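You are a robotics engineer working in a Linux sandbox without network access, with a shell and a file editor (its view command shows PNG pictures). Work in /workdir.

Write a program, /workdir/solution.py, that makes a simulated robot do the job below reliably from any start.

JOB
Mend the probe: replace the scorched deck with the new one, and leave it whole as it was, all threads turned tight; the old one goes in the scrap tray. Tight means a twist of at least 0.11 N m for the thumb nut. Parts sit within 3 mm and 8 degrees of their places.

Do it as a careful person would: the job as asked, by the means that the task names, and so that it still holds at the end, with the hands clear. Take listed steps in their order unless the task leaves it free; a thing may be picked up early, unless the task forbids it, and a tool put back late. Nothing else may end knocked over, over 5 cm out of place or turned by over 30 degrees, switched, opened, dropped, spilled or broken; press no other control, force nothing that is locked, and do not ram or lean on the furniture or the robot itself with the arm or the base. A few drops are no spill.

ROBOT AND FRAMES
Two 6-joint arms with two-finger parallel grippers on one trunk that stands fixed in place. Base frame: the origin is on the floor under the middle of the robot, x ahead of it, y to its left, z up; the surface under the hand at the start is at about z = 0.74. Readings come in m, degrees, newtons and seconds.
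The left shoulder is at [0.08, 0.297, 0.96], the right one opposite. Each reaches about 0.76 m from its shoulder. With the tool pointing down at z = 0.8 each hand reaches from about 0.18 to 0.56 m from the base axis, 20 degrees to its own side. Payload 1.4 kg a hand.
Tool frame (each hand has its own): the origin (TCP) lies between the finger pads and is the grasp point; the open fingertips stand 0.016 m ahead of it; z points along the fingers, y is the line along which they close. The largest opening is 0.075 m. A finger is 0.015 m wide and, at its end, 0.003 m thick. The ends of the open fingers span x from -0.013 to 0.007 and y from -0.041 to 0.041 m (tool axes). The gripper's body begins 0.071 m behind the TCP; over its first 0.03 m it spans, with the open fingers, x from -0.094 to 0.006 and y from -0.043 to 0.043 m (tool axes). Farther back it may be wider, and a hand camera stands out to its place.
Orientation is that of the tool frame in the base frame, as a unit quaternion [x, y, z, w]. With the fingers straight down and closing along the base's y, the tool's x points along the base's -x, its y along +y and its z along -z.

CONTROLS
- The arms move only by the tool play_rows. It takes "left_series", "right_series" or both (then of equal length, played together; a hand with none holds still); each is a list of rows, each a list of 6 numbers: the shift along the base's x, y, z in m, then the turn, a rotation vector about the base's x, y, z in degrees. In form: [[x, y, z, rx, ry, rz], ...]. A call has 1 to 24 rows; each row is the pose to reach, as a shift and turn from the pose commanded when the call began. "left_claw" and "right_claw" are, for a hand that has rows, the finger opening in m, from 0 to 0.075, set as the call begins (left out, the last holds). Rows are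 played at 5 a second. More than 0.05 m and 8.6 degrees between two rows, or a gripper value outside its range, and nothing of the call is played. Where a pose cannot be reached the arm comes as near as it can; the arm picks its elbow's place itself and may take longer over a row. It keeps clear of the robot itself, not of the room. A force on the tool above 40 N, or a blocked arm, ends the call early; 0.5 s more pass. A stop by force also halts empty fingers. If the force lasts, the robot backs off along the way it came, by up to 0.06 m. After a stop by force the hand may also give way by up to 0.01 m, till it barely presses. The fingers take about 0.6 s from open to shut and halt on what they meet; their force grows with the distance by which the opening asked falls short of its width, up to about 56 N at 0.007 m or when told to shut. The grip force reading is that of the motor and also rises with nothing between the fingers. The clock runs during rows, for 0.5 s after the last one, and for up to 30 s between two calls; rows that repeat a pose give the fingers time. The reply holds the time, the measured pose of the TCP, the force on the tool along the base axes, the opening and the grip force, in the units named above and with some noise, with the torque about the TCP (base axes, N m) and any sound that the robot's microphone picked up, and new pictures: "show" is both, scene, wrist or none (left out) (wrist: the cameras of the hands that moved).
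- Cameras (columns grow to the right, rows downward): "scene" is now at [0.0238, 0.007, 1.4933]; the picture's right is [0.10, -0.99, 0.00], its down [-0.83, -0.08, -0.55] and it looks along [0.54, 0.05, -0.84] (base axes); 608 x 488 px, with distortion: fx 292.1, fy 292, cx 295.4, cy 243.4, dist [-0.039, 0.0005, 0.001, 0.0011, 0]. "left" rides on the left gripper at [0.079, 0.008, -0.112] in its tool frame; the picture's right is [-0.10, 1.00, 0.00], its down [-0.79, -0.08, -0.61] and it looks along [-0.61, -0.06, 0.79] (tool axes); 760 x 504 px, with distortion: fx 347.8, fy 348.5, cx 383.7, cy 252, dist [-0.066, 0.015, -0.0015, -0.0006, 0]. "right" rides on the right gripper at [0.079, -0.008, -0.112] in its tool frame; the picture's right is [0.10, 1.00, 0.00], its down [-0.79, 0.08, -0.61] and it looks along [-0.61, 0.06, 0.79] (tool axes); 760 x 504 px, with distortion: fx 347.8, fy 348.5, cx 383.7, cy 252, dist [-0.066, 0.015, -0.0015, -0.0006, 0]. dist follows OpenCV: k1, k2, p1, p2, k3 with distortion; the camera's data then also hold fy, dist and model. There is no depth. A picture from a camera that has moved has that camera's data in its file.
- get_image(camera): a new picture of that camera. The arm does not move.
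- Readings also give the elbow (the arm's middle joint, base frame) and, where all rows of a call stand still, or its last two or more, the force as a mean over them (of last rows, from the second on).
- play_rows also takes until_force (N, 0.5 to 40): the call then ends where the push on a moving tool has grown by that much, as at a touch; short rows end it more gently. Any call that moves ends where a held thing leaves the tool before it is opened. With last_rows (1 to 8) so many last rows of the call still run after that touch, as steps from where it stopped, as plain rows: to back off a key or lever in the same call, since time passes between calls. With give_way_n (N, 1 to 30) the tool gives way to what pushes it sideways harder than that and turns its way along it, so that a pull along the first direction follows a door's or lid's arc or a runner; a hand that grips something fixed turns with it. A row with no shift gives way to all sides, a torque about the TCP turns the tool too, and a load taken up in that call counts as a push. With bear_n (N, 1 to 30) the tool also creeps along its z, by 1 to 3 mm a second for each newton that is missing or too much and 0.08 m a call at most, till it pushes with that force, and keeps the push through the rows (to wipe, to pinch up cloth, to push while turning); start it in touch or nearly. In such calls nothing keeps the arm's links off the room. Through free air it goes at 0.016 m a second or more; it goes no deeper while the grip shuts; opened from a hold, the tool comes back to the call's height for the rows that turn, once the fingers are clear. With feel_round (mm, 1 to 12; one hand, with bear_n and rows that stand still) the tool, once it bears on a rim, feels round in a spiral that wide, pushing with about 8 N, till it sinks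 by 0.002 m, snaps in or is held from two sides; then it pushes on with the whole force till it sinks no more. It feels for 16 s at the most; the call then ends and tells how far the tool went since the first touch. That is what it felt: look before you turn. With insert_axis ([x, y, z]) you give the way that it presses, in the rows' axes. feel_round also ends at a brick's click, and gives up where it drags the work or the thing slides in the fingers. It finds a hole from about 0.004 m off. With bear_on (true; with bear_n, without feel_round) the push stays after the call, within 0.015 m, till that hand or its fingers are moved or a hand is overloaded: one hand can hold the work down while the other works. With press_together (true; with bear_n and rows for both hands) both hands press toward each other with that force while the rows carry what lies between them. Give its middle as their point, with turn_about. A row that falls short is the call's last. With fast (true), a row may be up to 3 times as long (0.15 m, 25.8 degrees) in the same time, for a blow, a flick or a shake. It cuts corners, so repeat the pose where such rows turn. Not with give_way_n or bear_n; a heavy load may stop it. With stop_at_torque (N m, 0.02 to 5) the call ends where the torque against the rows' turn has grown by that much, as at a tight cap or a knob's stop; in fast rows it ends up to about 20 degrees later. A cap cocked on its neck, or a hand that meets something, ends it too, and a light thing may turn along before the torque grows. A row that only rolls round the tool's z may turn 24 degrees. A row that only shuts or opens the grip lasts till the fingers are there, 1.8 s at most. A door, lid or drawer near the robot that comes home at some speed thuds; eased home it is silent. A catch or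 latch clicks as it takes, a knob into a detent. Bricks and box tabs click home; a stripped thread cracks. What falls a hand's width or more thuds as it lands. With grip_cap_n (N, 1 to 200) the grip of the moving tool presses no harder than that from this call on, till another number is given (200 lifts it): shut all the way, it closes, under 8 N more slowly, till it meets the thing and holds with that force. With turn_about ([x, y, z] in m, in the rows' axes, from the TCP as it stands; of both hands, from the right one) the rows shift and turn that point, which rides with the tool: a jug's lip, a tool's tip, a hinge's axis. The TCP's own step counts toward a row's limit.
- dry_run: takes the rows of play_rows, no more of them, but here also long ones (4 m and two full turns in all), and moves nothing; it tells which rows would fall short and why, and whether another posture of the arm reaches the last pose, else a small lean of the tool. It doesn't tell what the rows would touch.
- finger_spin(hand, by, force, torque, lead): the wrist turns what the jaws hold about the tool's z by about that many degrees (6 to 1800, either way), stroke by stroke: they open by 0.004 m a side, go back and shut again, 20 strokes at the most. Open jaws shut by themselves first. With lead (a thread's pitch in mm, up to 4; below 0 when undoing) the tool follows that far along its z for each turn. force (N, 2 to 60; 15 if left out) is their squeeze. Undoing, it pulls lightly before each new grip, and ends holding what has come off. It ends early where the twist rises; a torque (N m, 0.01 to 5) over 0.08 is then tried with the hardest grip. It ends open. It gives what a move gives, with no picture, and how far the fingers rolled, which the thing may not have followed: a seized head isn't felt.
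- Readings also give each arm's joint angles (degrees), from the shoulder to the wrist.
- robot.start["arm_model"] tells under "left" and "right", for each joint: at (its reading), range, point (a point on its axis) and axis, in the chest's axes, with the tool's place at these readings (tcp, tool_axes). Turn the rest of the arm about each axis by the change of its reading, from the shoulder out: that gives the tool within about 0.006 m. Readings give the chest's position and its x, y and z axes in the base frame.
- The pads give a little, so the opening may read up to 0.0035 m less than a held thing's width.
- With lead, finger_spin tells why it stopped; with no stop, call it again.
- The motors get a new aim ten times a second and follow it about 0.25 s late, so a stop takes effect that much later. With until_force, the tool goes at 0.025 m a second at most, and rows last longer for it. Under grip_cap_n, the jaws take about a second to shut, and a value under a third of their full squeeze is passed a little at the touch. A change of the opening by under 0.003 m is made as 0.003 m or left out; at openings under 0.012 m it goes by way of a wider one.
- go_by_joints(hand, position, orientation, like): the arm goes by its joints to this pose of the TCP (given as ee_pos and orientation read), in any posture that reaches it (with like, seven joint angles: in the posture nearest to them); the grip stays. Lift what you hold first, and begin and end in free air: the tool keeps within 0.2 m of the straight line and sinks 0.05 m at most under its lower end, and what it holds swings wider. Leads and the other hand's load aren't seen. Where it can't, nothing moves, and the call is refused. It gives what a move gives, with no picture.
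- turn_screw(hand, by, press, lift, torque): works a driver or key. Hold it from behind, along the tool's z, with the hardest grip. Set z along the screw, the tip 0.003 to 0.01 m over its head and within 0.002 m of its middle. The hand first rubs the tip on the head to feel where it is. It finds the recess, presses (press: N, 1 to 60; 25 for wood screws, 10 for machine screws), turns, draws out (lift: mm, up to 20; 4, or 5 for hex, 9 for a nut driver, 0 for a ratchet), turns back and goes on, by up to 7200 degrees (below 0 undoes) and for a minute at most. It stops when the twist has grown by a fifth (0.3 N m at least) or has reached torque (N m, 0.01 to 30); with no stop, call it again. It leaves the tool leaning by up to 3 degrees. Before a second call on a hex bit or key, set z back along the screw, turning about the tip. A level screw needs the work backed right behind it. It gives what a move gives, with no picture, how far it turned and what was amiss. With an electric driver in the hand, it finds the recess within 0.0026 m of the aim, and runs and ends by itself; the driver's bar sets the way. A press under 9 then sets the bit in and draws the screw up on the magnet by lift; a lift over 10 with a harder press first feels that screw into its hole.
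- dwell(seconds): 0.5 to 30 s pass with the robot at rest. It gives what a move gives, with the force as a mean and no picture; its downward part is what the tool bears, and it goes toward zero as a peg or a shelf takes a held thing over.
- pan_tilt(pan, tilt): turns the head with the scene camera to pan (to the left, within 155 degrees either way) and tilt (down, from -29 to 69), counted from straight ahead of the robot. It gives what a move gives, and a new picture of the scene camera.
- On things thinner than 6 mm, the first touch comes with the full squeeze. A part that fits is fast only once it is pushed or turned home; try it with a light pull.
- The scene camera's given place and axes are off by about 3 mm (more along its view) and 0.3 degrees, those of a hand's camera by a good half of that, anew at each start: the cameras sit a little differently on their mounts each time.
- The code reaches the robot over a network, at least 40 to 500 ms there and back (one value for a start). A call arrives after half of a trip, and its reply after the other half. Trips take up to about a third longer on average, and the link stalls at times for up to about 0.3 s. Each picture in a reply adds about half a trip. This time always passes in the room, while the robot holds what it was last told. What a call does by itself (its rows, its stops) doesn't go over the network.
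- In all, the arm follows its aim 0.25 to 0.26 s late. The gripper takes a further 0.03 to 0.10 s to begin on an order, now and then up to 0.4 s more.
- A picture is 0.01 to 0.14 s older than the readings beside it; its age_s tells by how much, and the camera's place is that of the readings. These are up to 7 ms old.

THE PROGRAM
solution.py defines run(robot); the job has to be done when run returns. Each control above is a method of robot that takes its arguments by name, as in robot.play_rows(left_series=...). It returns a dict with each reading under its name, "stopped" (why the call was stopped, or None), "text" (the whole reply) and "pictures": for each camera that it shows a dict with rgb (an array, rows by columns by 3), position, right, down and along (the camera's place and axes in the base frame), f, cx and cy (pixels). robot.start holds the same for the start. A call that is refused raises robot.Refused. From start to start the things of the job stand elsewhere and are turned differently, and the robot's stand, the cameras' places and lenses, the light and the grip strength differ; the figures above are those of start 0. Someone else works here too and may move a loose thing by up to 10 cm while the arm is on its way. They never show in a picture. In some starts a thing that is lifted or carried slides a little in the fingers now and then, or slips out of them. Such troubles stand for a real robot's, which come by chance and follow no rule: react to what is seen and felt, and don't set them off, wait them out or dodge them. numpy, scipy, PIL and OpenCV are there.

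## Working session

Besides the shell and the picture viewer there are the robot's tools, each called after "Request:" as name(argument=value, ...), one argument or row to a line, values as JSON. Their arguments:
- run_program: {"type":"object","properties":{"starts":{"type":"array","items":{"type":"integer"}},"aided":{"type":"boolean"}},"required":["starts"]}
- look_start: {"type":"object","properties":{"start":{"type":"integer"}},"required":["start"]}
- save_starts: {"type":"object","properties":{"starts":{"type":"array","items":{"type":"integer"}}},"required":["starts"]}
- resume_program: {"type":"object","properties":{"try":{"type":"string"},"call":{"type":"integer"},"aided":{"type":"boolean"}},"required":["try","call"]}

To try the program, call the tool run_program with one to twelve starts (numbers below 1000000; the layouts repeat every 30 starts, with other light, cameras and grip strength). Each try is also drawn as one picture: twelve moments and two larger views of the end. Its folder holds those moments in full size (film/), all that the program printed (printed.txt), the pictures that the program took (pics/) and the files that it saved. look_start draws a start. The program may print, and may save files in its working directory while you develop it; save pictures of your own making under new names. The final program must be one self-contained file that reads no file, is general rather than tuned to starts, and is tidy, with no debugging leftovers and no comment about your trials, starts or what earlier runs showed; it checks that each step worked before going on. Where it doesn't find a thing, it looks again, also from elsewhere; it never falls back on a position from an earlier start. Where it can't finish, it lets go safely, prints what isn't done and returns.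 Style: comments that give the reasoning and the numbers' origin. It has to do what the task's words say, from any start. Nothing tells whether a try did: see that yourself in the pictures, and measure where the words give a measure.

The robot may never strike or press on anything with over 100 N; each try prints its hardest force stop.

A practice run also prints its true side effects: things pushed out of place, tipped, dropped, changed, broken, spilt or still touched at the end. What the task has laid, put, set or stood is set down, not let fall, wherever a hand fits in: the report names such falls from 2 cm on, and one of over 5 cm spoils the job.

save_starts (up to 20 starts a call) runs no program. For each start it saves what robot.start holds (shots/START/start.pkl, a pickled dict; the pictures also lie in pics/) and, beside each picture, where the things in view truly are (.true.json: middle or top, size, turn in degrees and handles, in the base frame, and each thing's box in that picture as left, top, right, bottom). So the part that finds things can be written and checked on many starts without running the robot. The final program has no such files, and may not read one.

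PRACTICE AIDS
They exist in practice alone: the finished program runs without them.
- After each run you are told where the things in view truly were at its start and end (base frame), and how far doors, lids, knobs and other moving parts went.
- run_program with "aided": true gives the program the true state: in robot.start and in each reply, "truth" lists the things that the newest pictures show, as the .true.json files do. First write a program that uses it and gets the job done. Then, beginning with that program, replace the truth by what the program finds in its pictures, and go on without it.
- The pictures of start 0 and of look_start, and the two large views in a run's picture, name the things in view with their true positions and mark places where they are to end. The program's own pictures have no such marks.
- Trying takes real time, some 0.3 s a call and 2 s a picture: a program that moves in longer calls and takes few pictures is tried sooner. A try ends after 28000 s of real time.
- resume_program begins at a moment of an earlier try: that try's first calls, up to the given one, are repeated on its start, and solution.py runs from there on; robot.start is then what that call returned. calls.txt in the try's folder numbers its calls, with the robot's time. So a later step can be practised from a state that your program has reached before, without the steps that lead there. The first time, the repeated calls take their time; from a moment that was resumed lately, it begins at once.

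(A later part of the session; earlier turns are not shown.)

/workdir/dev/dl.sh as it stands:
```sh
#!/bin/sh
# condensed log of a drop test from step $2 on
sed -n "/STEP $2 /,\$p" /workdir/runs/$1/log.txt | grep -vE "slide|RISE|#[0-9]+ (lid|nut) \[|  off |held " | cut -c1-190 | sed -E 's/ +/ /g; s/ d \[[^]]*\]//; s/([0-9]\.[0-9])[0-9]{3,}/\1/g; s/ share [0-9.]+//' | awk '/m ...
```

Request:
run_program(
  starts=[3006,3007,3008,3009],
  aided=true,
)

```text
start 3006: the program ran to its end; ended at 374 s after 154 calls; force stops 0; side effects: none; picture: runs/058_start3006/film.png
truly, at the start (base frame, m): probe base middle [0.56, 0.239, 0.802], turned -124.0 degrees; new deck middle [0.502, 0.103, 0.749], turned 161.0 degrees; camera deck middle [0.56, 0.239, 0.797], turned -124.0 degrees; compass deck middle [0.56, 0.239, 0.815], turned -124.0 degrees; radio deck middle [0.56, 0.239, 0.833], turned -124.0 degrees; probe shell middle [0.56, 0.239, 0.806], turned -124.0 degrees; probe lid middle [0.56, 0.239, 0.847], turned -124.0 degrees; thumb nut middle [0.56, 0.239, 0.859], turned -124.0 degrees; scorched deck middle [0.56, 0.239, 0.779], turned -124.0 degrees; scrap tray top [0.467, -0.021, 0.744], turned -148.0 degrees; scrap tray middle [0.467, -0.021, 0.752], turned -148.0 degrees; main spar middle [0.59, 0.447, 0.759], turned 0.0 degrees; rear spar middle [0.59, 0.483, 0.758], turned 0.0 degrees; servo rib middle [0.518, 0.544, 0.761], turned -90.0 degrees; spar rest middle [0.59, 0.465, 0.747], turned 0.0 degrees; wing rib middle [0.517, 0.597, 0.76], turned -90.0 degrees
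truly, at the end (base frame, m): probe base middle [0.348, 0.262, 0.802], turned -120.0 degrees; new deck middle [0.451, 0.12, 0.749], turned 137.0 degrees; camera deck middle [0.348, 0.262, 0.797], turned -120.0 degrees; compass deck middle [0.348, 0.262, 0.815], turned -120.0 degrees; radio deck middle [0.348, 0.262, 0.833], turned -120.0 degrees; probe shell middle [0.348, 0.262, 0.806], turned -120.0 degrees; probe lid middle [0.346, 0.255, 0.864], turned -140.0 degrees; thumb nut middle [0.259, 0.11, 0.747], turned 3.0 degrees; scorched deck middle [0.348, 0.262, 0.779], turned -120.0 degrees; scrap tray top [0.467, -0.021, 0.744], turned -148.0 degrees; main spar middle [0.59, 0.447, 0.759], turned 0.0 degrees; scrap tray middle [0.467, -0.021, 0.752], turned -148.0 degrees; spar rest middle [0.59, 0.465, 0.747], turned 0.0 degrees; leaflet middle [0.777, 0.169, 0.873], turned -84.0 degrees
FAIL after 3 drops: 7 take off the lid the lid is not where it was [('lid', 58)]

start 3007: the program ran to its end; ended at 441 s after 194 calls; force stops 0; side effects: none; picture: runs/058_start3007/film.png
truly, at the start (base frame, m): probe base middle [0.454, 0.276, 0.802], turned -84.0 degrees; new deck middle [0.362, 0.147, 0.749], turned -118.0 degrees; camera deck middle [0.455, 0.276, 0.797], turned -84.0 degrees; compass deck middle [0.454, 0.276, 0.815], turned -84.0 degrees; radio deck middle [0.454, 0.276, 0.833], turned -84.0 degrees; probe shell middle [0.454, 0.276, 0.806], turned -84.0 degrees; probe lid middle [0.455, 0.276, 0.847], turned -84.0 degrees; thumb nut middle [0.454, 0.276, 0.859], turned -84.0 degrees; scorched deck middle [0.455, 0.276, 0.779], turned -84.0 degrees; scrap tray top [0.55, 0.06, 0.744], turned -90.0 degrees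; scrap tray middle [0.55, 0.06, 0.752], turned -90.0 degrees; main spar middle [0.54, 0.547, 0.759], turned 0.0 degrees; rear spar middle [0.54, 0.583, 0.758], turned 0.0 degrees; spar rest middle [0.54, 0.565, 0.747], turned 0.0 degrees; servo rib middle [0.468, 0.644, 0.761], turned -90.0 degrees; wing rib middle [0.467, 0.697, 0.76], turned -90.0 degrees
truly, at the end (base frame, m): probe base middle [0.364, 0.305, 0.802], turned -79.0 degrees; new deck middle [0.362, 0.147, 0.749], turned -118.0 degrees; camera deck middle [0.363, 0.305, 0.797], turned -82.0 degrees; compass deck middle [0.392, 0.471, 0.754], turned -77.0 degrees; radio deck middle [0.407, 0.363, 0.749], turned -75.0 degrees; probe shell middle [0.523, 0.26, 0.776], turned -132.0 degrees; probe lid middle [0.35, 0.439, 0.745], turned -53.0 degrees; thumb nut middle [0.316, 0.385, 0.747], turned -137.0 degrees; scorched deck middle [0.363, 0.305, 0.779], turned -79.0 degrees; scrap tray top [0.55, 0.06, 0.744], turned -90.0 degrees; main spar middle [0.54, 0.547, 0.759], turned 0.0 degrees; rear spar middle [0.54, 0.583, 0.758], turned 0.0 degrees; spar rest middle [0.54, 0.565, 0.747], turned 0.0 degrees; servo rib middle [0.468, 0.644, 0.761], turned -90.0 degrees; wing rib middle [0.467, 0.697, 0.76], turned -90.0 degrees; rib holder middle [0.472, 0.705, 0.748], turned -90.0 degrees
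FAIL after 5 drops: 10 take off the compass deck the compass deck is not where it was [('compass deck', 12)]

start 3008: the program ran to its end; ended at 517 s after 184 calls; force stops 0; side effects: none; picture: runs/058_start3008/film.png
truly, at the start (base frame, m): probe base middle [0.461, 0.229, 0.802], turned -179.0 degrees; new deck middle [0.301, 0.181, 0.749], turned -120.0 degrees; camera deck middle [0.461, 0.229, 0.797], turned -179.0 degrees; compass deck middle [0.461, 0.229, 0.815], turned -179.0 degrees; radio deck middle [0.461, 0.229, 0.833], turned -179.0 degrees; probe shell middle [0.461, 0.229, 0.806], turned -179.0 degrees; probe lid middle [0.461, 0.229, 0.847], turned -179.0 degrees; thumb nut middle [0.461, 0.229, 0.859], turned -179.0 degrees; scorched deck middle [0.461, 0.229, 0.779], turned -179.0 degrees; scrap tray top [0.585, 0.107, 0.744], turned 88.0 degrees; main spar middle [0.59, 0.497, 0.759], turned 0.0 degrees; scrap tray middle [0.585, 0.107, 0.752], turned 88.0 degrees; rear spar middle [0.59, 0.533, 0.758], turned 0.0 degrees; servo rib middle [0.518, 0.594, 0.761], turned -90.0 degrees; spar rest middle [0.59, 0.515, 0.747], turned 0.0 degrees
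truly, at the end (base frame, m): probe base middle [0.349, 0.317, 0.802], turned -177.0 degrees; new deck middle [0.301, 0.181, 0.749], turned -120.0 degrees; camera deck middle [0.349, 0.317, 0.797], turned -178.0 degrees; compass deck middle [0.35, 0.317, 0.815], turned -180.0 degrees; radio deck middle [0.349, 0.317, 0.833], turned -177.0 degrees; probe shell middle [0.33, 0.335, 0.856], turned -172.0 degrees; probe lid middle [0.404, 0.237, 0.745], turned 170.0 degrees; thumb nut middle [0.321, 0.37, 0.747], turned 116.0 degrees; scorched deck middle [0.349, 0.317, 0.779], turned -177.0 degrees; scrap tray top [0.585, 0.107, 0.744], turned 88.0 degrees; main spar middle [0.59, 0.497, 0.759], turned 0.0 degrees; rear spar middle [0.59, 0.533, 0.758], turned 0.0 degrees; spar rest middle [0.59, 0.515, 0.747], turned 0.0 degrees; servo rib middle [0.518, 0.594, 0.761], turned -90.0 degrees; wing rib middle [0.517, 0.647, 0.76], turned -90.0 degrees; scrap tray middle [0.585, 0.107, 0.752], turned 88.0 degrees
FAIL after 3 drops: 8 take off the shell the shell lies where no hand can get at it [('shell', 38)]

start 3009: the program ran to its end; ended at 487 s after 204 calls; force stops 0; side effects: none; picture: runs/058_start3009/film.png
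truly, at the start (base frame, m): probe base middle [0.539, 0.153, 0.802], turned -121.0 degrees; new deck middle [0.567, 0.047, 0.749], turned -49.0 degrees; camera deck middle [0.539, 0.153, 0.797], turned -121.0 degrees; compass deck middle [0.539, 0.153, 0.815], turned -121.0 degrees; radio deck middle [0.539, 0.153, 0.833], turned -121.0 degrees; probe shell middle [0.539, 0.153, 0.806], turned -121.0 degrees; probe lid middle [0.539, 0.153, 0.847], turned -121.0 degrees; thumb nut middle [0.539, 0.153, 0.859], turned -121.0 degrees; scorched deck middle [0.539, 0.153, 0.779], turned -121.0 degrees; scrap tray top [0.566, -0.081, 0.744], turned -176.0 degrees; scrap tray middle [0.566, -0.081, 0.752], turned -176.0 degrees; main spar middle [0.64, 0.397, 0.759], turned 0.0 degrees; rear spar middle [0.64, 0.433, 0.758], turned 0.0 degrees; servo rib middle [0.568, 0.494, 0.761], turned -90.0 degrees; spar rest middle [0.64, 0.415, 0.747], turned 0.0 degrees; wing rib middle [0.567, 0.547, 0.76], turned -90.0 degrees
truly, at the end (base frame, m): probe base middle [0.331, 0.232, 0.802], turned -117.0 degrees; new deck middle [0.382, 0.333, 0.749], turned -15.0 degrees; camera deck middle [0.331, 0.232, 0.797], turned -120.0 degrees; compass deck middle [0.278, 0.139, 0.731], turned -150.0 degrees; radio deck middle [0.299, 0.18, 0.749], turned -157.0 degrees; probe shell middle [0.454, 0.2, 0.776], turned -37.0 degrees; probe lid middle [0.393, 0.127, 0.745], turned -171.0 degrees; thumb nut middle [0.335, 0.164, 0.747], turned -63.0 degrees; scorched deck middle [0.331, 0.232, 0.779], turned -117.0 degrees; scrap tray top [0.566, -0.081, 0.744], turned -176.0 degrees; wing rib middle [0.563, 0.621, 0.759], turned -90.0 degrees; wing rib middle [0.571, 0.584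, 0.762], turned -90.0 degrees; wing rib middle [0.567, 0.547, 0.76], turned -90.0 degrees; rib holder middle [0.572, 0.555, 0.748], turned -90.0 degrees; servo rib middle [0.568, 0.494, 0.761], turned -90.0 degrees; rear spar middle [0.64, 0.433, 0.758], turned 0.0 degrees
FAIL after 6 drops: 10 take off the compass deck the compass deck is not where it was [('lid', 180), ('compass deck', 69)]
```

```bash
cd /workdir && for s in 3006 3007 3008 3009; do echo == $s; grep -E "DROP|RESULT|FAIL|TROUBLE" runs/058_start$s/log.txt | cut -c1-200; done; cat dev/slips.py | head -40
```

```text
== 3006
[37 77] DROP new deck [452.89 117.99 893.27] gaps []
[39 82] TROUBLE dropped on purpose
[44 92] RESULT 5 new deck 36s []
[81 199] DROP nut [347.98 256.7  898.34] gaps [('probe', -12)]
[83 202] TROUBLE dropped on purpose
[93 233] TROUBLE the nut is not where it was
[118 294] RESULT 6 nut 202s []
[128 311] DROP lid [347.57 256.72 896.72] gaps [('probe', -29)]
[130 316] TROUBLE dropped on purpose
[137 330] TROUBLE the lid is not where it was
[142 345] TROUBLE the lid is not where it was
[146 355] TROUBLE the lid is not where it was
[150 364] TROUBLE the lid is not where it was
[154 373] TROUBLE the lid is not where it was
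[154 373] FAIL the lid is not where it was
== 3007
[64 173] DROP nut [316.68 384.43 896.08] gaps []
[66 177] TROUBLE dropped on purpose
[71 187] RESULT 6 nut 134s []
[81 205] DROP lid [364.32 432.09 896.11] gaps []
[83 210] TROUBLE dropped on purpose
[88 218] RESULT 7 lid 31s []
[103 243] DROP shell [387.05 300.19 897.59] gaps [('probe', -29)]
[105 250] TROUBLE dropped on purpose
[142 332] RESULT 8 shell 114s []
[153 350] DROP radio deck [399.16 361.48 899.36] gaps [('probe', 14)]
[155 355] TROUBLE dropped on purpose
[160 364] RESULT 9 radio deck 33s []
[171 384] DROP compass deck [382.14 334.72 897.27] gaps [('probe', -18), ('radio deck', -18)]
[173 389] TROUBLE dropped on purpose
[178 400] TROUBLE the compass deck is not where it was
[182 410] TROUBLE the compass deck is not where it was
[186 420] TROUBLE the compass deck is not where it was
[190 430] TROUBLE the compass deck is not where it was
[194 441] TROUBLE the compass deck is not where it was
[194 441] FAIL the compass deck is not where it was
== 3008
[67 187] DROP nut [321.09 371.91 897.1 ] gaps [('probe', 20)]
[69 191] TROUBLE dropped on purpose
[75 205] RESULT 6 nut 142s []
[85 226] DROP lid [401.5  236.78 896.29] gaps []
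[87 231] TROUBLE dropped on purpose
[92 240] RESULT 7 lid 35s []
[103 261] TROUBLE the left arm was stopped: stopped in row 6 (left hand): the held thing left the tool; the commanded pose is now the measured one
[120 288] DROP shell [340.26 331.51 896.41] gaps [('probe', -29), ('nut', 5)]
[122 295] TROUBLE dropped on purpose
[138 344] TROUBLE the shell lies where no hand can get at it
[160 436] TROUBLE the shell is not where it was
[171 476] TROUBLE the shell is not where it was
[184 516] TROUBLE the shell lies where no hand can get at it
[184 516] FAIL the shell lies where no hand can get at it
== 3009
[39 88] DROP new deck [397.82 325.76 921.54] gaps []
[41 93] TROUBLE dropped on purpose
[46 102] RESULT 5 new deck 40s []
[85 219] DROP nut [335.93 167.2  894.57] gaps []
[87 223] TROUBLE dropped on purpose
[92 233] RESULT 6 nut 132s []
[103 252] DROP lid [341.38 206.81 900.44] gaps [('probe', -29), ('nut', -1)]
[105 258] TROUBLE dropped on purpose
[110 268] RESULT 7 lid 34s [('lid', 180)]
[122 289] DROP shell [326.93 223.6  895.94] gaps [('probe', -29), ('nut', 17)]
[124 296] TROUBLE dropped on purpose
[140 331] RESULT 8 shell 64s [('lid', 180)]
[152 351] DROP radio deck [318.37 191.56 895.16] gaps [('probe', -13), ('nut', -6)]
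[154 356] TROUBLE dropped on purpose
[159 367] RESULT 9 radio deck 36s [('lid', 180)]
[170 387] DROP compass deck [329.42 209.12 896.85] gaps [('probe', -25), ('nut', 6), ('radio deck', -3)]
[172 392] TROUBLE dropped on purpose
[183 427] TROUBLE the compass deck is not where it was
[188 442] TROUBLE the compass deck is not where it was
[193 456] TROUBLE the compass deck is not where it was
[199 472] TROUBLE the compass deck is not where it was
[204 487] TROUBLE the compass deck is not where it was
[204 487] FAIL the compass deck is not where it was
import sys,glob,pickle,re,numpy as np
np.set_printoptions(precision=3,suppress=True,linewidth=200)
for d in sorted(glob.glob('/workdir/runs/0*')):
    try: f=open(d+'/calls.pkl','rb');L=open(d+'/log.txt').read().split('\n')
    except: continue
    C=[]
    while True:
        try: C.append(pickle.load(f))
        except EOFError: break
    for i,(n,name,kw,r) in enumerate(C):
        if r.get('stopped') and 'left the tool' in r['stopped']:
            side='left' if 'left hand' in r['stopped'] else 'right'
            j=i
            while j>0 and C[j][2].get(side+'_claw')!=0.0: j-=1
            sh=[l for l in L if l.startswith('[%d '%C[j][0]) and 'shut' in l]
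            st=[l for l in L if 'STEP' in l and int(l[1:].split()[0])<n]
            p0,p1=np.array(C[j][3][side+'_ee_pos']),np.array(r[side+'_ee_pos'])
            print(d[14:],n,st[-1].split('STEP')[1].split('wall')[0] if st else '', '| dt %.1f'%(r['time_s']-C[j][3]['time_s']),'calls',i-j,'from',p0,'d',p1-p0,r['stopped'][:18],'of',len(kw.get(side+'_series',[])))
```

```bash
cd /workdir && cat src/d_arm.py
```

```text
# ---------------------------------------------------------------------------------------------
# An arm: joint-space aims that allow for friction, and a model of where the tool truly is
# ---------------------------------------------------------------------------------------------

JOINTS = [0, 1, 3, 4, 5, 6]  # of the seven angles read, the third never moves
# Measured in free air: by how much each joint stops short of its aim, and N m per radian of lag.
LAG = rad([0.2, 0.75, 0.5, 0.55, 0.45, 0.4])
STIFFNESS = np.array([80.0, 80, 80, 10, 10, 10])
# A finger's outline as the hand's camera sees it: tool x, outward from the pad, tool z.
FINGER = MM * np.array([(6.7, 22.2, -47.9), (6.6, 7.2, -11.8), (6.5, 2.4, 15.5), (5.8, 0, 15.6),
                        (-4.4, 0, 15.6), (-16.6, 0, 2.1), (-34.5, 1, -17.8)])
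# Points on the hand, to keep it off things: its body and wrist, its camera, and one finger.
BODY = MM * np.vstack([lattice([-94, -61, -27, 6], [-45, -15, 15, 45], [-71, -105, -140, -180]),
                       lattice([-95, -70], [-45, -15, 15, 45], [-51]),
                       lattice([64, 94], [-23, 0, 23], [-97, -127]), [(40, 0, -105)]])
FINGER_SKIN = np.vstack([FINGER, MM * np.array([(-4.4, 3, 15.6), (-16.6, 4, 2.1), (6.6, 5, 2), (6.6, 15, -30),
                                                (-15, 9, -15), (-52, 4, -39), (-20, 15, -40), (7, 30, -62),
                                                (-30, 23, -55), (-60, 23, -55), (-92, 23, -55)])])


def hand_points(R, opening):
    finger = FINGER_SKIN + [0, opening / 2, 0]
    return np.vstack([BODY, finger, finger * [1, -1, 1]]) @ R.T


class Arm:
    def __init__(self, robot, side):
        self.robot, self.side = robot, side
        model, chest = robot.start["arm_model"][side], np.array(robot.start["chest position"])
        self.q0, limits = rad(np.array(model["at"])[JOINTS]), rad(np.array(model["range"])[JOINTS])
        self.middle, self.half = limits.mean(1), np.ptp(limits, axis=1) / 2
        self.points, self.axes = np.array(model["point"])[JOINTS] + chest, unit(np.array(model["axis"])[JOINTS])
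        self.p0 = np.array(model["tcp"]) + chest
        self.R0 = Rotation.from_matrix(np.array(model["tool_axes"]).T).as_matrix()
        self.shoulder, self.outward = self.points[0, :2], np.sign(self.points[0, 1])
        wrist = self.points[5] + self.axes[5] * ((self.points[4] - self.points[5]) @ self.axes[5])
        self.wrist = self.R0.T @ (wrist - self.p0)  # where the last two axes meet
        self.links = np.r_[apart(self.points[1], self.shoulder),
                           norm(np.diff([*self.points[1:4], wrist], axis=0), axis=1)]
        angles = self.plane_angles(self.p0, self.R0)
        self.signs = np.sign(self.plane_angles(*self.forward(self.q0 + 0.01)[:2]) - angles)
        self.zeros = self.q0 - self.signs * angles
        # What the readings miss: six joint offsets and the sag of three joints; then the place of the
        # thing being watched. A Kalman filter learns them from things that stand upright on the table.
        self.x = np.zeros(11)
        self.P = np.diag(np.r_[rad([1.5, 1, 1, 1.5, 1.5, 2, 0.3, 0.3, 0.7]), 0, 0] ** 2)
        # The errors turn the tool by degrees, but where it points down ahead of the shoulder they move it by a
        # few mm only. So the model shifts the whole arm back by what they would do there.
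        usual = self.reach(at(self.shoulder + [0.3, 0], 0.06), orient(0))
        self.shift_terms = np.vstack([-self.forward(usual)[2][:2] @ self.error_terms(usual), np.zeros(9)])
        self.other = self.watched = self.held = self.in_hand = None
        self.load, self.barred = 0.0, []
        self.read(robot.start)
        self.aim, self.aim_known = self.q.copy(), False
        view = View(robot.start["pictures"][side])
        self.eye_R, self.eye_t = self.R.T @ view.R, self.R.T @ (view.t - self.p)
        self.find_own_camera(view)

    def forward(self, q):
        """Tool position, orientation and Jacobian."""
        R, t, axes, points = np.eye(3), np.zeros(3), [], []
        for axis, point, turn in zip(self.axes, self.points, rot(self.axes * (q - self.q0)[:, None])):
            axes.append(R @ axis)
            points.append(R @ point + t)
            t, R = t + R @ (point - turn @ point), R @ turn
        p = R @ self.p0 + t
        return p, R @ self.R0, np.vstack([np.cross(axes, p - np.array(points)).T, np.transpose(axes)])

    def error_terms(self, q):
        """How the nine unknowns bend the joints; sag grows with the lever that gravity has."""
        terms = np.eye(6, 9)
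        terms[1:4, 6:] = np.diag(self.forward(q)[2][2, 1:4] / 0.3)
        return terms

    def true_pose(self, q):
        p, R, J = self.forward(q + self.error_terms(q) @ self.x[:9])
        return p + self.shift_terms @ self.x[:9], R, J

    def plane_angles(self, p, R):
        """The joints by plane geometry, but for their zeros and signs; the elbow's is 0 out of reach."""
        ahead, upper, fore, hand = self.links
        wrist = p + R @ self.wrist - np.r_[self.shoulder, self.points[1, 2]]
        bearing = np.arctan2(wrist[1], wrist[0])
        across = np.cos(bearing) * R[1] - np.sin(bearing) * R[0]
        slope = np.arctan2(np.cos(bearing) * R[0, 2] + np.sin(bearing) * R[1, 2], R[2, 2]) % (2 * np.pi)
        x, z = np.hypot(*wrist[:2]) - ahead - hand * np.sin(slope), wrist[2] - hand * np.cos(slope)
        bend = np.arccos(np.clip((x * x + z * z - upper ** 2 - fore ** 2) / (2 * upper * fore), -1, 1))
        lean = np.arctan2(x, z) - np.arctan2(fore * np.sin(bend), upper + fore * np.cos(bend))
        return np.array([bearing, lean, bend, slope - lean - bend, np.arcsin(across[2]), np.arctan2(*across[:2])])

    def reach(self, p, R):
        """Rough joint angles for a pose, or None if it is out of reach. The elbow stays bent by 12
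        degrees, and 2 degrees of each range are left for the lead of the aims."""
        angles = self.plane_angles(p, R)
        q = self.zeros + self.signs * angles
        return q if angles[2] > rad(12) and (np.abs(q - self.middle) < self.half - rad(2)).all() else None

    def solve(self, p, R):
        """The readings at which the tool truly has this pose."""
        q = self.reach(p, R)
        if q is None:
            raise Trouble(f"{np.round(p, 3)} is out of the {self.side} arm's reach")
        p1, R1, J = self.forward(q)
        q = q + np.linalg.solve(J, np.r_[p - p1 - self.shift_terms @ self.x[:9], rotvec(R @ R1.T)])
        return q - self.error_terms(q) @ self.x[:9]

    def carried(self):
        """The pose of the held part."""
        return self.p + self.R @ self.in_hand[0], self.R @ self.in_hand[1]

    def note_grip(self, p, R):
        self.in_hand = self.R.T @ (p - self.p), self.R.T @ R

    def holding(self, p, heading, pitch=None):
        """The tool's pose, at this heading, that holds its part upright at p; or, given the hand's pitch,
        with its lowest corner on the table and its middle over p."""
        if pitch is None:
            R = turned(heading - heading_of(self.in_hand[1].T)) @ self.in_hand[1].T
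            return p - R @ self.in_hand[0], R
        R = orient(heading, pitch)
        corners = (self.in_hand[0] + self.held.corners() @ self.in_hand[1].T) @ R.T
        return p - np.r_[corners.mean(0)[:2], corners[:, 2].min()], R

    def held_as(self):
        """The pitch of the hand, and the part's yaw from its heading, when the held part is upright."""
        return pitch_of(self.in_hand[1].T), wrap(-heading_of(self.in_hand[1].T))

    def bearing(self, xy):
        return deg(np.arctan2(*(xy[:2] - self.shoulder)[::-1]))

    def read(self, reply):
        """Joint angles come to 0.1 degree and the TCP to 0.1 mm; the two together give finer angles."""
        def get(name):
            return np.array(reply[f"{self.side}_{name}"])

        q = rad(get("joint angles")[JOINTS])
        p, R, J = self.forward(q)
        turn = rotvec(Rotation.from_quat(get("orientation")).as_matrix() @ R.T)
        self.q = q + np.linalg.lstsq(np.vstack([J[:3] / 5e-5, J[3:] / 6e-4, np.eye(6) / 5e-4]),
                                     np.r_[(get("ee_pos") - p) / 5e-5, turn / 6e-4, np.zeros(6)], rcond=None)[0]
        self.opening, self.force, self.torque = float(get("opening")), get("force"), get("ft_torque")
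        self.p, self.R, self.J = self.true_pose(self.q)
        self.reply = reply

    def in_range(self, q, margin):
        return self.middle + np.clip(q - self.middle, rad(margin) - self.half, self.half - rad(margin))

    def anchor(self):
        """In free air only. go_by_joints takes an absolute pose, so after it the aim is known again.
        If it is refused, the guessed aim is good enough to get to another place and try there."""
        q = self.in_range(self.q, 2)  # a soft joint may stand beyond its range
        p, R, _ = self.forward(q)
        with suppress(self.robot.Refused):
            self.read(self.robot.go_by_joints(hand=self.side, position=p.tolist(),
                                              orientation=Rotation.from_matrix(R).as_quat().tolist()))
            self.aim, self.aim_known = q, True

    def rows(self, a, b, limit):
        """The way from the joint angles a to b, in steps that shift and turn the tool by less than the limit."""
        (p0, R0, _), (p1, R1, _) = self.forward(a), self.forward(b)
        stops = np.linspace(a, b, int(max(np.array([norm(p1 - p0), norm(rotvec(R1 @ R0.T))]) / limit)) + 2)
        return [b] if len(stops) == 2 else [row for step in zip(stops, stops[1:]) for row in self.rows(*step, limit)]

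    def play(self, aims, opening=None, squeeze=None, fast=False, look=False):
        """Pass through these joint aims, a row or more for each. With look, return the camera's view."""
        limit = np.array([0.05, rad(8.6)]) * (2.9 if fast else 0.97)
        aims = self.in_range(np.array([*aims] + [aims[-1]] * look), 0.5)  # a still row settles the arm for a picture
        rows = [row for step in zip([self.aim, *aims], aims) for row in self.rows(*step, limit)]
        while rows:
            batch, rows = rows[:24], rows[24:]
            p0, R0, _ = self.forward(self.aim)
            series = [np.r_[p - p0, deg(rotvec(R @ R0.T))].tolist() for p, R, _ in map(self.forward, batch)]
            options = {f"{self.side}_claw": opening, "grip_cap_n": squeeze, "fast": fast or None,
                       "show": "wrist" if look and not rows else None}
            self.read(self.robot.play_rows(**{f"{self.side}_series": series},
                                           **{k: v for k, v in options.items() if v is not None}))
            self.aim = batch[-1]
            if self.reply["stopped"]:
                self.guess_aim(self.reply)
                self.other.guess_aim(self.reply)
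                raise Trouble(f"the {self.side} arm was stopped: {self.reply['stopped']}")
            if any("out of reach" in name for name in self.reply):  # the call has ended at a row that fell short
                log("   !! SHORT", [v for k, v in self.reply.items() if "out of reach" in k])
                self.guess_aim(self.reply)
                self.barred.append(aims[-1])
                if rows or np.abs(aims[-1] - self.q).max() > rad(5):
                    raise Trouble(f"the {self.side} arm can't get there")
        return self.view(self.reply) if look else None

    def guess_aim(self, reply):
        """A call that ends early resets the aim. The forces read are the motors' own, so they tell where to."""
        self.read(reply)
        self.aim, self.aim_known = self.q - self.J.T @ np.r_[self.force, self.torque] / STIFFNESS, False

    def lead(self, path, press=0.0):
        """Aims for a path of joint angles: ahead by the lag of each joint that moves, and by what
        the joints must yield to the load and to a push of so many newtons straight down."""
        n, lift = len(path) - 1, self.load - press
        return [b + np.clip((b - a) * n / rad(0.3), -1, 1) * LAG + self.forward(b)[2][2] * lift / STIFFNESS
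                for a, b in zip(path, path[1:])]

    def path(self, poses):
        return [self.q, *(self.solve(p, R) for p, R in poses)]

    def go(self, p, R=None, step=0.02, **options):
        """Move the tool along a straight line, so far in each row."""
        turn = rotvec((self.R if R is None else R) @ self.R.T)
        n = int(max(norm(p - self.p) / step, norm(turn) / rad(7))) + 1
        poses = [(self.p + (p - self.p) * k / n, rot(turn * k / n) @ self.R) for k in range(1, n + 1)]
        return self.play(self.lead(self.path((self.toward(p, R), R) for p, R in poses)), **options)

    def settle(self, p, R, side=0.001, height=0.0015, tries=5):
        """The joints stick and slip, so that a move lands about 1 mm off at random and a move of that
        size does nothing. Come in anew, from above and aside, until one lands well."""
        shift = np.zeros(3)
        for k in range(tries):
            miss = p - self.p
            if norm(miss[:2]) < side and abs(miss[2]) < height:
                return
            way = []
            if norm(miss) < 0.006:
                across = R[:, 1] * np.sign(miss @ R[:, 1]) * (abs(miss @ R[:, 1]) > 0.6 * side)
                way = [(p + 0.007 * UP - 0.003 * across, R)] * 2
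                shift += 0.5 * miss * (k > 0)
            start = way[0][0] if way else self.p
            n = int(norm(p - start) / 0.008) + 2
            way += [(start + (p + shift - start) * i / n, R) for i in range(1, n + 1)]
            self.play(self.lead(self.path(way)))

    def toward(self, p, R):
        """p, drawn back toward the shoulder as far as reach demands."""
        inward = unit(np.r_[self.shoulder - p[:2], 0])
        points = (p + back * inward for back in np.arange(0, 0.2, 0.004))
        return next((point for point in points if self.reach(point, R) is not None), p)

    def above(self, p, R, height):
        """The way from p up to this height."""
        levels = np.linspace(p[2], max(p[2], height), max(int(np.ceil((height - p[2]) / 0.028)), 0) + 1)
        return [self.toward(np.r_[p[:2], z], R) for z in levels]

    def column(self, p, R, height):
        return [self.solve(point, R) for point in self.above(p, R, height)]

    def rise(self, height):
        if self.p[2] < height - 0.005:
            self.play(self.lead(self.column(self.p + 0.004 * UP, self.R, height + 0.001)) or [self.aim])
        if not self.aim_known:
            self.anchor()

    def travel(self, p, R, height, **options):
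        """Up to this height, across by the joints (which meets no limit on the way), and down to p."""
        down = self.column(p, R, height)[::-1]
        self.rise(height)
        start, end = self.q, down[0]
        n = int(max(norm(self.true_pose(end)[0] - self.p) / 0.035, np.abs(end - start).max() / rad(7))) + 1
        across = [start + (end - start) * k / n for k in range(n + 1)]
        for k, q in enumerate(across):
            p1, R1, _ = self.true_pose(q)
            if 0 < k < n and p1[2] < height - 0.005:
                across[k] = self.column(p1, R1, height)[-1]
        return self.play(self.lead(across) + [end] * (len(down) > 1) + self.lead(down), **options)

    def roll(self, p, start, end, press=0.0, lift=0.0):
        """Aims that turn the upright hand about p from one heading to another, and the last angles.
        The TCP lies 40 mm off the wrist's axis, so all joints take part."""
        n = max(int(np.ceil(abs(end - start) / 24)), 1)
        path = self.path([(p + lift * UP * min(1, (n - k) / 2), orient(start + (end - start) * k / n))
                          for k in range(n + 1)])[1:]
        return self.lead(path[:1] * 2, press) + self.lead(path, press), path[-1]

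    def hold(self, rows=1, **options):
        return self.play([self.aim] * rows, **options)

    def relax(self, rows=1, load=0.0, **options):
        """Aim where the arm is, so that it pushes on nothing; from now on it bears a load of so many newtons."""
        self.load = load
        return self.play(self.lead([self.q] * 2) * rows, **options)

    def grips(self, width):
        return abs(self.opening - width + 0.001) < 0.003  # the pads give by about a millimetre

    def view(self, reply):
        view = View(reply["pictures"][self.side])
        view.R, view.t = self.R @ self.eye_R, self.p + self.R @ self.eye_t
        for sign in (1, -1):
            finger = np.vstack([FINGER, MM * np.array([(7, 30, -62), (7, 2, -62), (-70, 2, -60)])])
            corners = self.p + ((finger + [0, self.opening / 2, 0]) * [1, sign, 1]) @ self.R.T
            view.block(corners[1:7])
            view.block(corners[[0, 1, 6, 7, 8, 9]])
        view.blocked[345:] = 1  # from this row on the gripper's body fills the picture
        return view

    def find_own_camera(self, view):
        """The camera sits up to a few mm from where it is said to; the fingers' outline shows where."""
        shape = Shape()
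        for sign in (1, -1):
            corners = (FINGER + [0, self.opening / 2, 0]) * [1, sign, 1] / MM
            for a, b in zip(corners, corners[1:]):
                shape.line(*(a, b)[::sign], DARK)
        fit = Fit(view, shape, self.p, self.R, (3, 3, 0.01, 0.01), (16, 5))
        if fit.good > 0.6:
            self.eye_t = self.eye_t - self.R.T @ (fit.p - self.p)

    def errors(self, p):
        """How errors of the six joints shift and tilt what the camera sees at p."""
        return np.vstack([self.J[:3] + np.cross(self.J[3:].T, p - self.p).T, self.J[3:5]])

    def doubt(self, p):
        """Of height (mm) and tilt (degrees) seen at p: twice what the filter doubts, and a little more."""
        H = self.errors(p) @ self.error_terms(self.q)
        spread = 2 * np.sqrt(np.diag(H @ self.P[:9, :9] @ H.T))
        return 2 + spread[2] / MM, 0.7 + deg(spread[3:].max())

    def learn(self, view, fit, thing, height=0.0):
        """The fit is of a thing that stands upright, so high over the table, and has not moved since
        it became the watched one. Correct the model by it, and the view and the fit to match."""
        if thing is not self.watched:
            self.watched, self.x[9:] = thing, fit.p[:2]
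            self.P[9:], self.P[:, 9:] = 0, 0
            self.P[9, 9] = self.P[10, 10] = 0.02 ** 2
        moves = self.errors(fit.p)
        H = np.c_[moves @ self.error_terms(self.q) + np.eye(5, 3) @ self.shift_terms, -np.eye(5, 2)]
        miss = np.r_[at(self.x[9:], height) - fit.p, np.cross(fit.R[:, 2], UP)[:2]]
        # Noise: the fit's (neighbouring edge points err alike, hence the 9), backlash, and the model's.
        noise = (np.linalg.inv(fit.edges.information / 9 + np.diag([0.05 ** -2] * 3 + [0.3 ** -2] * 3))[:5, :5]
                 + moves @ np.diag(rad([0.1, 0.07, 0.05, 0.06, 0.1, 0.12]) ** 2) @ moves.T
                 + np.diag(np.r_[0.3 * MM, 0.3 * MM, 0.8 * MM, rad([0.1, 0.1])] ** 2))
        S = H @ self.P @ H.T + noise
        if miss @ np.linalg.solve(S, miss) > 30:  # five standard deviations: it has moved or does not stand upright
            log("   SURPRISE", miss * 1e3)
            self.watched = None
            return
        gain = self.P @ H.T @ np.linalg.inv(S)
        self.x, self.P = self.x + gain @ miss, self.P - gain @ S @ gain.T
        self.shoulder = (self.points[0] + self.shift_terms @ self.x[:9])[:2]
        p, R = self.p, self.R
        self.p, self.R, self.J = self.true_pose(self.q)
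        for posed, place in ((view, "t"), (fit, "p")):
            setattr(posed, place, self.p + self.R @ R.T @ (getattr(posed, place) - p))
            posed.R = self.R @ R.T @ posed.R
```

```bash
cd /workdir && dev/dl.sh 058_start3008 8 | sed -n '/DROP/,$p' | head -70; ls runs/058_start3008 runs/058_start3008/pics | head -30
```

```text
[120 288] DROP shell [340.26 331.51 896.41] gaps [('probe', -29), ('nut', 5)]
[122 295] TROUBLE dropped on purpose
[126 301] #85 locate shell [315.9 322.3 739.6] tilt 0.3 yaw -0 good 0.47 | true err [-14. -13. -62.] yaw 172 tilt 38
[126 301] #86 fallen shell [402.6 333.4 768.4] tilt 90.1 yaw -72 good 0.41 | true err [ 73. -2. -34.] yaw 100 tilt 38
   m 0.47 0.41
[126 301] #87 locate shell [315.9 322.3 739.6] tilt 0.3 yaw -0 good 0.47 | true err [-14. -13. -62.] yaw 172 tilt 38
[126 301] #88 fallen shell [369.7 369.2 771. ] tilt 90.0 yaw 178 good 0.46 | true err [ 40. 34. -31.] yaw -10 tilt 38
   m 0.47 0.46
[128 306] survey shell []
[128 306] #89 survey shell NONE
[128 306] STRAYS [array([318.89, 375. ]), array([334.86, 286.94]), array([388.92, 424.05]), array([392.73, 201.82]), array([380.24, 638.81])]
[129 308] #90 locate shell [311.5 378. 738.4] tilt 0.5 yaw 5 good 0.33 | true err [-18. 43. -64.] yaw 177 tilt 38
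[129 308] #91 fallen shell [385. 391.6 769.9] tilt 89.5 yaw 110 good 0.33 | true err [ 55. 57. -32.] yaw -78 tilt 38
   m 0.33 0.33
[129 308] #92 locate shell [359.5 356.6 740.3] tilt 0.4 yaw -0 good 0.43 | true err [ 29. 22. -62.] yaw 172 tilt 38
[129 308] #93 fallen shell [381.9 367.8 770.6] tilt 89.7 yaw -26 good 0.44 | true err [ 52. 33. -31.] yaw 146 tilt 38
   m 0.43 0.44
[130 312] #94 locate shell [357. 250.9 738.9] tilt 0.4 yaw 0 good 0.40 | true err [ 27. -84. -63.] yaw 172 tilt 38
[130 312] #95 fallen shell [357.1 275.4 767.1] tilt 89.6 yaw -107 good 0.30 | true err [ 27. -60. -35.] yaw 65 tilt 38
   m 0.40 0.30
[130 312] #96 locate shell [357. 250.6 738.7] tilt 0.3 yaw -0 good 0.41 | true err [ 27. -84. -63.] yaw 172 tilt 38
[130 312] #97 fallen shell [367.4 390.1 769.7] tilt 90.1 yaw 170 good 0.40 | true err [ 37. 55. -32.] yaw -18 tilt 38
   m 0.41 0.40
[131 316] #98 locate shell [388.6 425.3 740.4] tilt 0.2 yaw 5 good 0.28 | true err [ 59. 90. -62.] yaw 177 tilt 38
[131 316] #99 fallen shell [450.5 407.2 769.3] tilt 89.7 yaw 115 good 0.30 | true err [120. 72. -33.] yaw -73 tilt 38
   m 0.28 0.30
[131 316] #100 locate shell [388.6 425.3 740.4] tilt 0.2 yaw 5 good 0.28 | true err [ 59. 90. -62.] yaw 177 tilt 38
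[131 316] #101 fallen shell [475.6 427.1 769.3] tilt 90.3 yaw -95 good 0.30 | true err [146. 92. -33.] yaw 77 tilt 38
   m 0.28 0.30
[132 320] #102 locate shell [392.7 199.8 740.6] tilt 0.0 yaw 5 good 0.17 | true err [ 63. -135. -61.] yaw 177 tilt 38
[132 320] #103 fallen shell [415.1 143.6 768.9] tilt 89.8 yaw 4 good 0.23 | true err [ 85. -191. -33.] yaw 176 tilt 38
   m 0.17 0.23
[132 320] #104 locate shell [514.5 153.2 739.1] tilt 0.4 yaw 0 good 0.36 | true err [ 184. -182. -63.] yaw 172 tilt 38
[132 320] #105 fallen shell [484.6 137.9 768.6] tilt 89.6 yaw 3 good 0.38 | true err [ 155. -197. -33.] yaw 175 tilt 38
   m 0.36 0.38
[133 327] #106 locate shell [340. 346.8 740.8] tilt 0.1 yaw 5 good 0.44 | true err [ 10. 12. -61.] yaw 177 tilt 38
[133 327] #107 fallen shell [376.7 346.1 768.2] tilt 90.0 yaw -89 good 0.47 | true err [ 47. 11. -34.] yaw 83 tilt 38
   m 0.44 0.47
[133 327] #108 locate shell [408.2 437.5 738.3] tilt 0.3 yaw 0 good 0.34 | true err [ 78. 102. -64.] yaw 172 tilt 38
[133 327] #109 fallen shell [376.6 388.8 768.7] tilt 89.9 yaw 95 good 0.48 | true err [ 47. 54. -33.] yaw -93 tilt 38
   m 0.34 0.48
[135 333] survey shell []
[135 333] #110 survey shell NONE
[135 333] STRAYS [array([304.55, 350.45]), array([332.44, 282.56]), array([383.72, 415.07]), array([382.82, 615. ]), array([508.85, 104.62]), array([217.5 , 618.57]), array([313.33, 689.58]
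[136 336] #111 locate shell [307. 356.5 742.5] tilt 0.3 yaw 5 good 0.31 | true err [-23. 21. -60.] yaw 177 tilt 38
[136 336] #112 fallen shell [369.7 374.8 767.9] tilt 89.7 yaw 114 good 0.37 | true err [ 40. 40. -34.] yaw -74 tilt 38
   m 0.31 0.37
[136 336] #113 locate shell [363. 406.3 742.5] tilt 0.9 yaw -0 good 0.43 | true err [ 33. 71. -59.] yaw 172 tilt 38
[136 336] #114 fallen shell [351.2 387.7 768.9] tilt 90.6 yaw -124 good 0.47 | true err [ 21. 53. -33.] yaw 48 tilt 38
   m 0.43 0.47
[137 340] #115 locate shell [327.8 291. 740.2] tilt 0.3 yaw 5 good 0.37 | true err [ -2. -44. -62.] yaw 177 tilt 38
[137 340] #116 fallen shell [302.4 373.4 768.7] tilt 89.9 yaw -85 good 0.38 | true err [-28. 38. -33.] yaw 87 tilt 38
   m 0.37 0.38
[137 340] #117 locate shell [371.2 222.3 738.3] tilt 0.2 yaw -0 good 0.41 | true err [ 41. -113. -64.] yaw 172 tilt 38
[137 340] #118 fallen shell [362.5 372.9 768.1] tilt 90.2 yaw -114 good 0.52 | true err [ 33. 38. -34.] yaw 58 tilt 38
   m 0.41 0.52
[138 344] #119 locate shell [376.3 417. 740. ] tilt 0.2 yaw 5 good 0.26 | true err [ 46. 82. -62.] yaw 177 tilt 38
[138 344] #120 fallen shell [379.6 401.3 767.2] tilt 89.9 yaw 119 good 0.38 | true err [ 50. 66. -35.] yaw -69 tilt 38
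   m 0.26 0.38
[138 344] #121 locate shell [459.8 453.3 739.4] tilt 0.1 yaw -0 good 0.32 | true err [130. 118. -63.] yaw 172 tilt 38
[138 344] #122 fallen shell [276. 348.2 769.1] tilt 89.9 yaw -136 good 0.60 | true err [-54. 13. -33.] yaw 36 tilt 38
   m 0.32 0.60
[138 344] TROUBLE the shell lies where no hand can get at it
[140 350] #123 locate shell [304.3 323.3 741.1] tilt 0.6 yaw 0 good 0.37 | true err [-26. -12. -61.] yaw 172 tilt 38
[140 350] #124 fallen shell [203.6 315.1 768.1] tilt 90.0 yaw 89 good 0.39 | true err [-126. -20. -34.] yaw -99 tilt 38
   m 0.37 0.39
[140 350] #125 locate shell [370.2 359.9 741.4] tilt 0.3 yaw -0 good 0.42 | true err [ 40. 25. -61.] yaw 172 tilt 38
[140 350] #126 fallen shell [247.4 363.1 769.1] tilt 97.4 yaw 4 good 0.35 | true err [-83. 28. -33.] yaw 176 tilt 38
   m 0.42 0.35
[142 356] survey shell []
runs/058_start3008:
calls.pkl
calls.txt
film
film.png
log.txt
pics
printed.txt
solution.py
st
v

runs/058_start3008/pics:
000_left.json
000_left.png
000_right.json
000_right.png
000_scene.json
000_scene.png
006_scene.json
006_scene.png
007_left.json
007_left.png
008_left.json
008_left.png
010_left.json
010_left.png
015_left.json
015_left.png
019_left.json
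```

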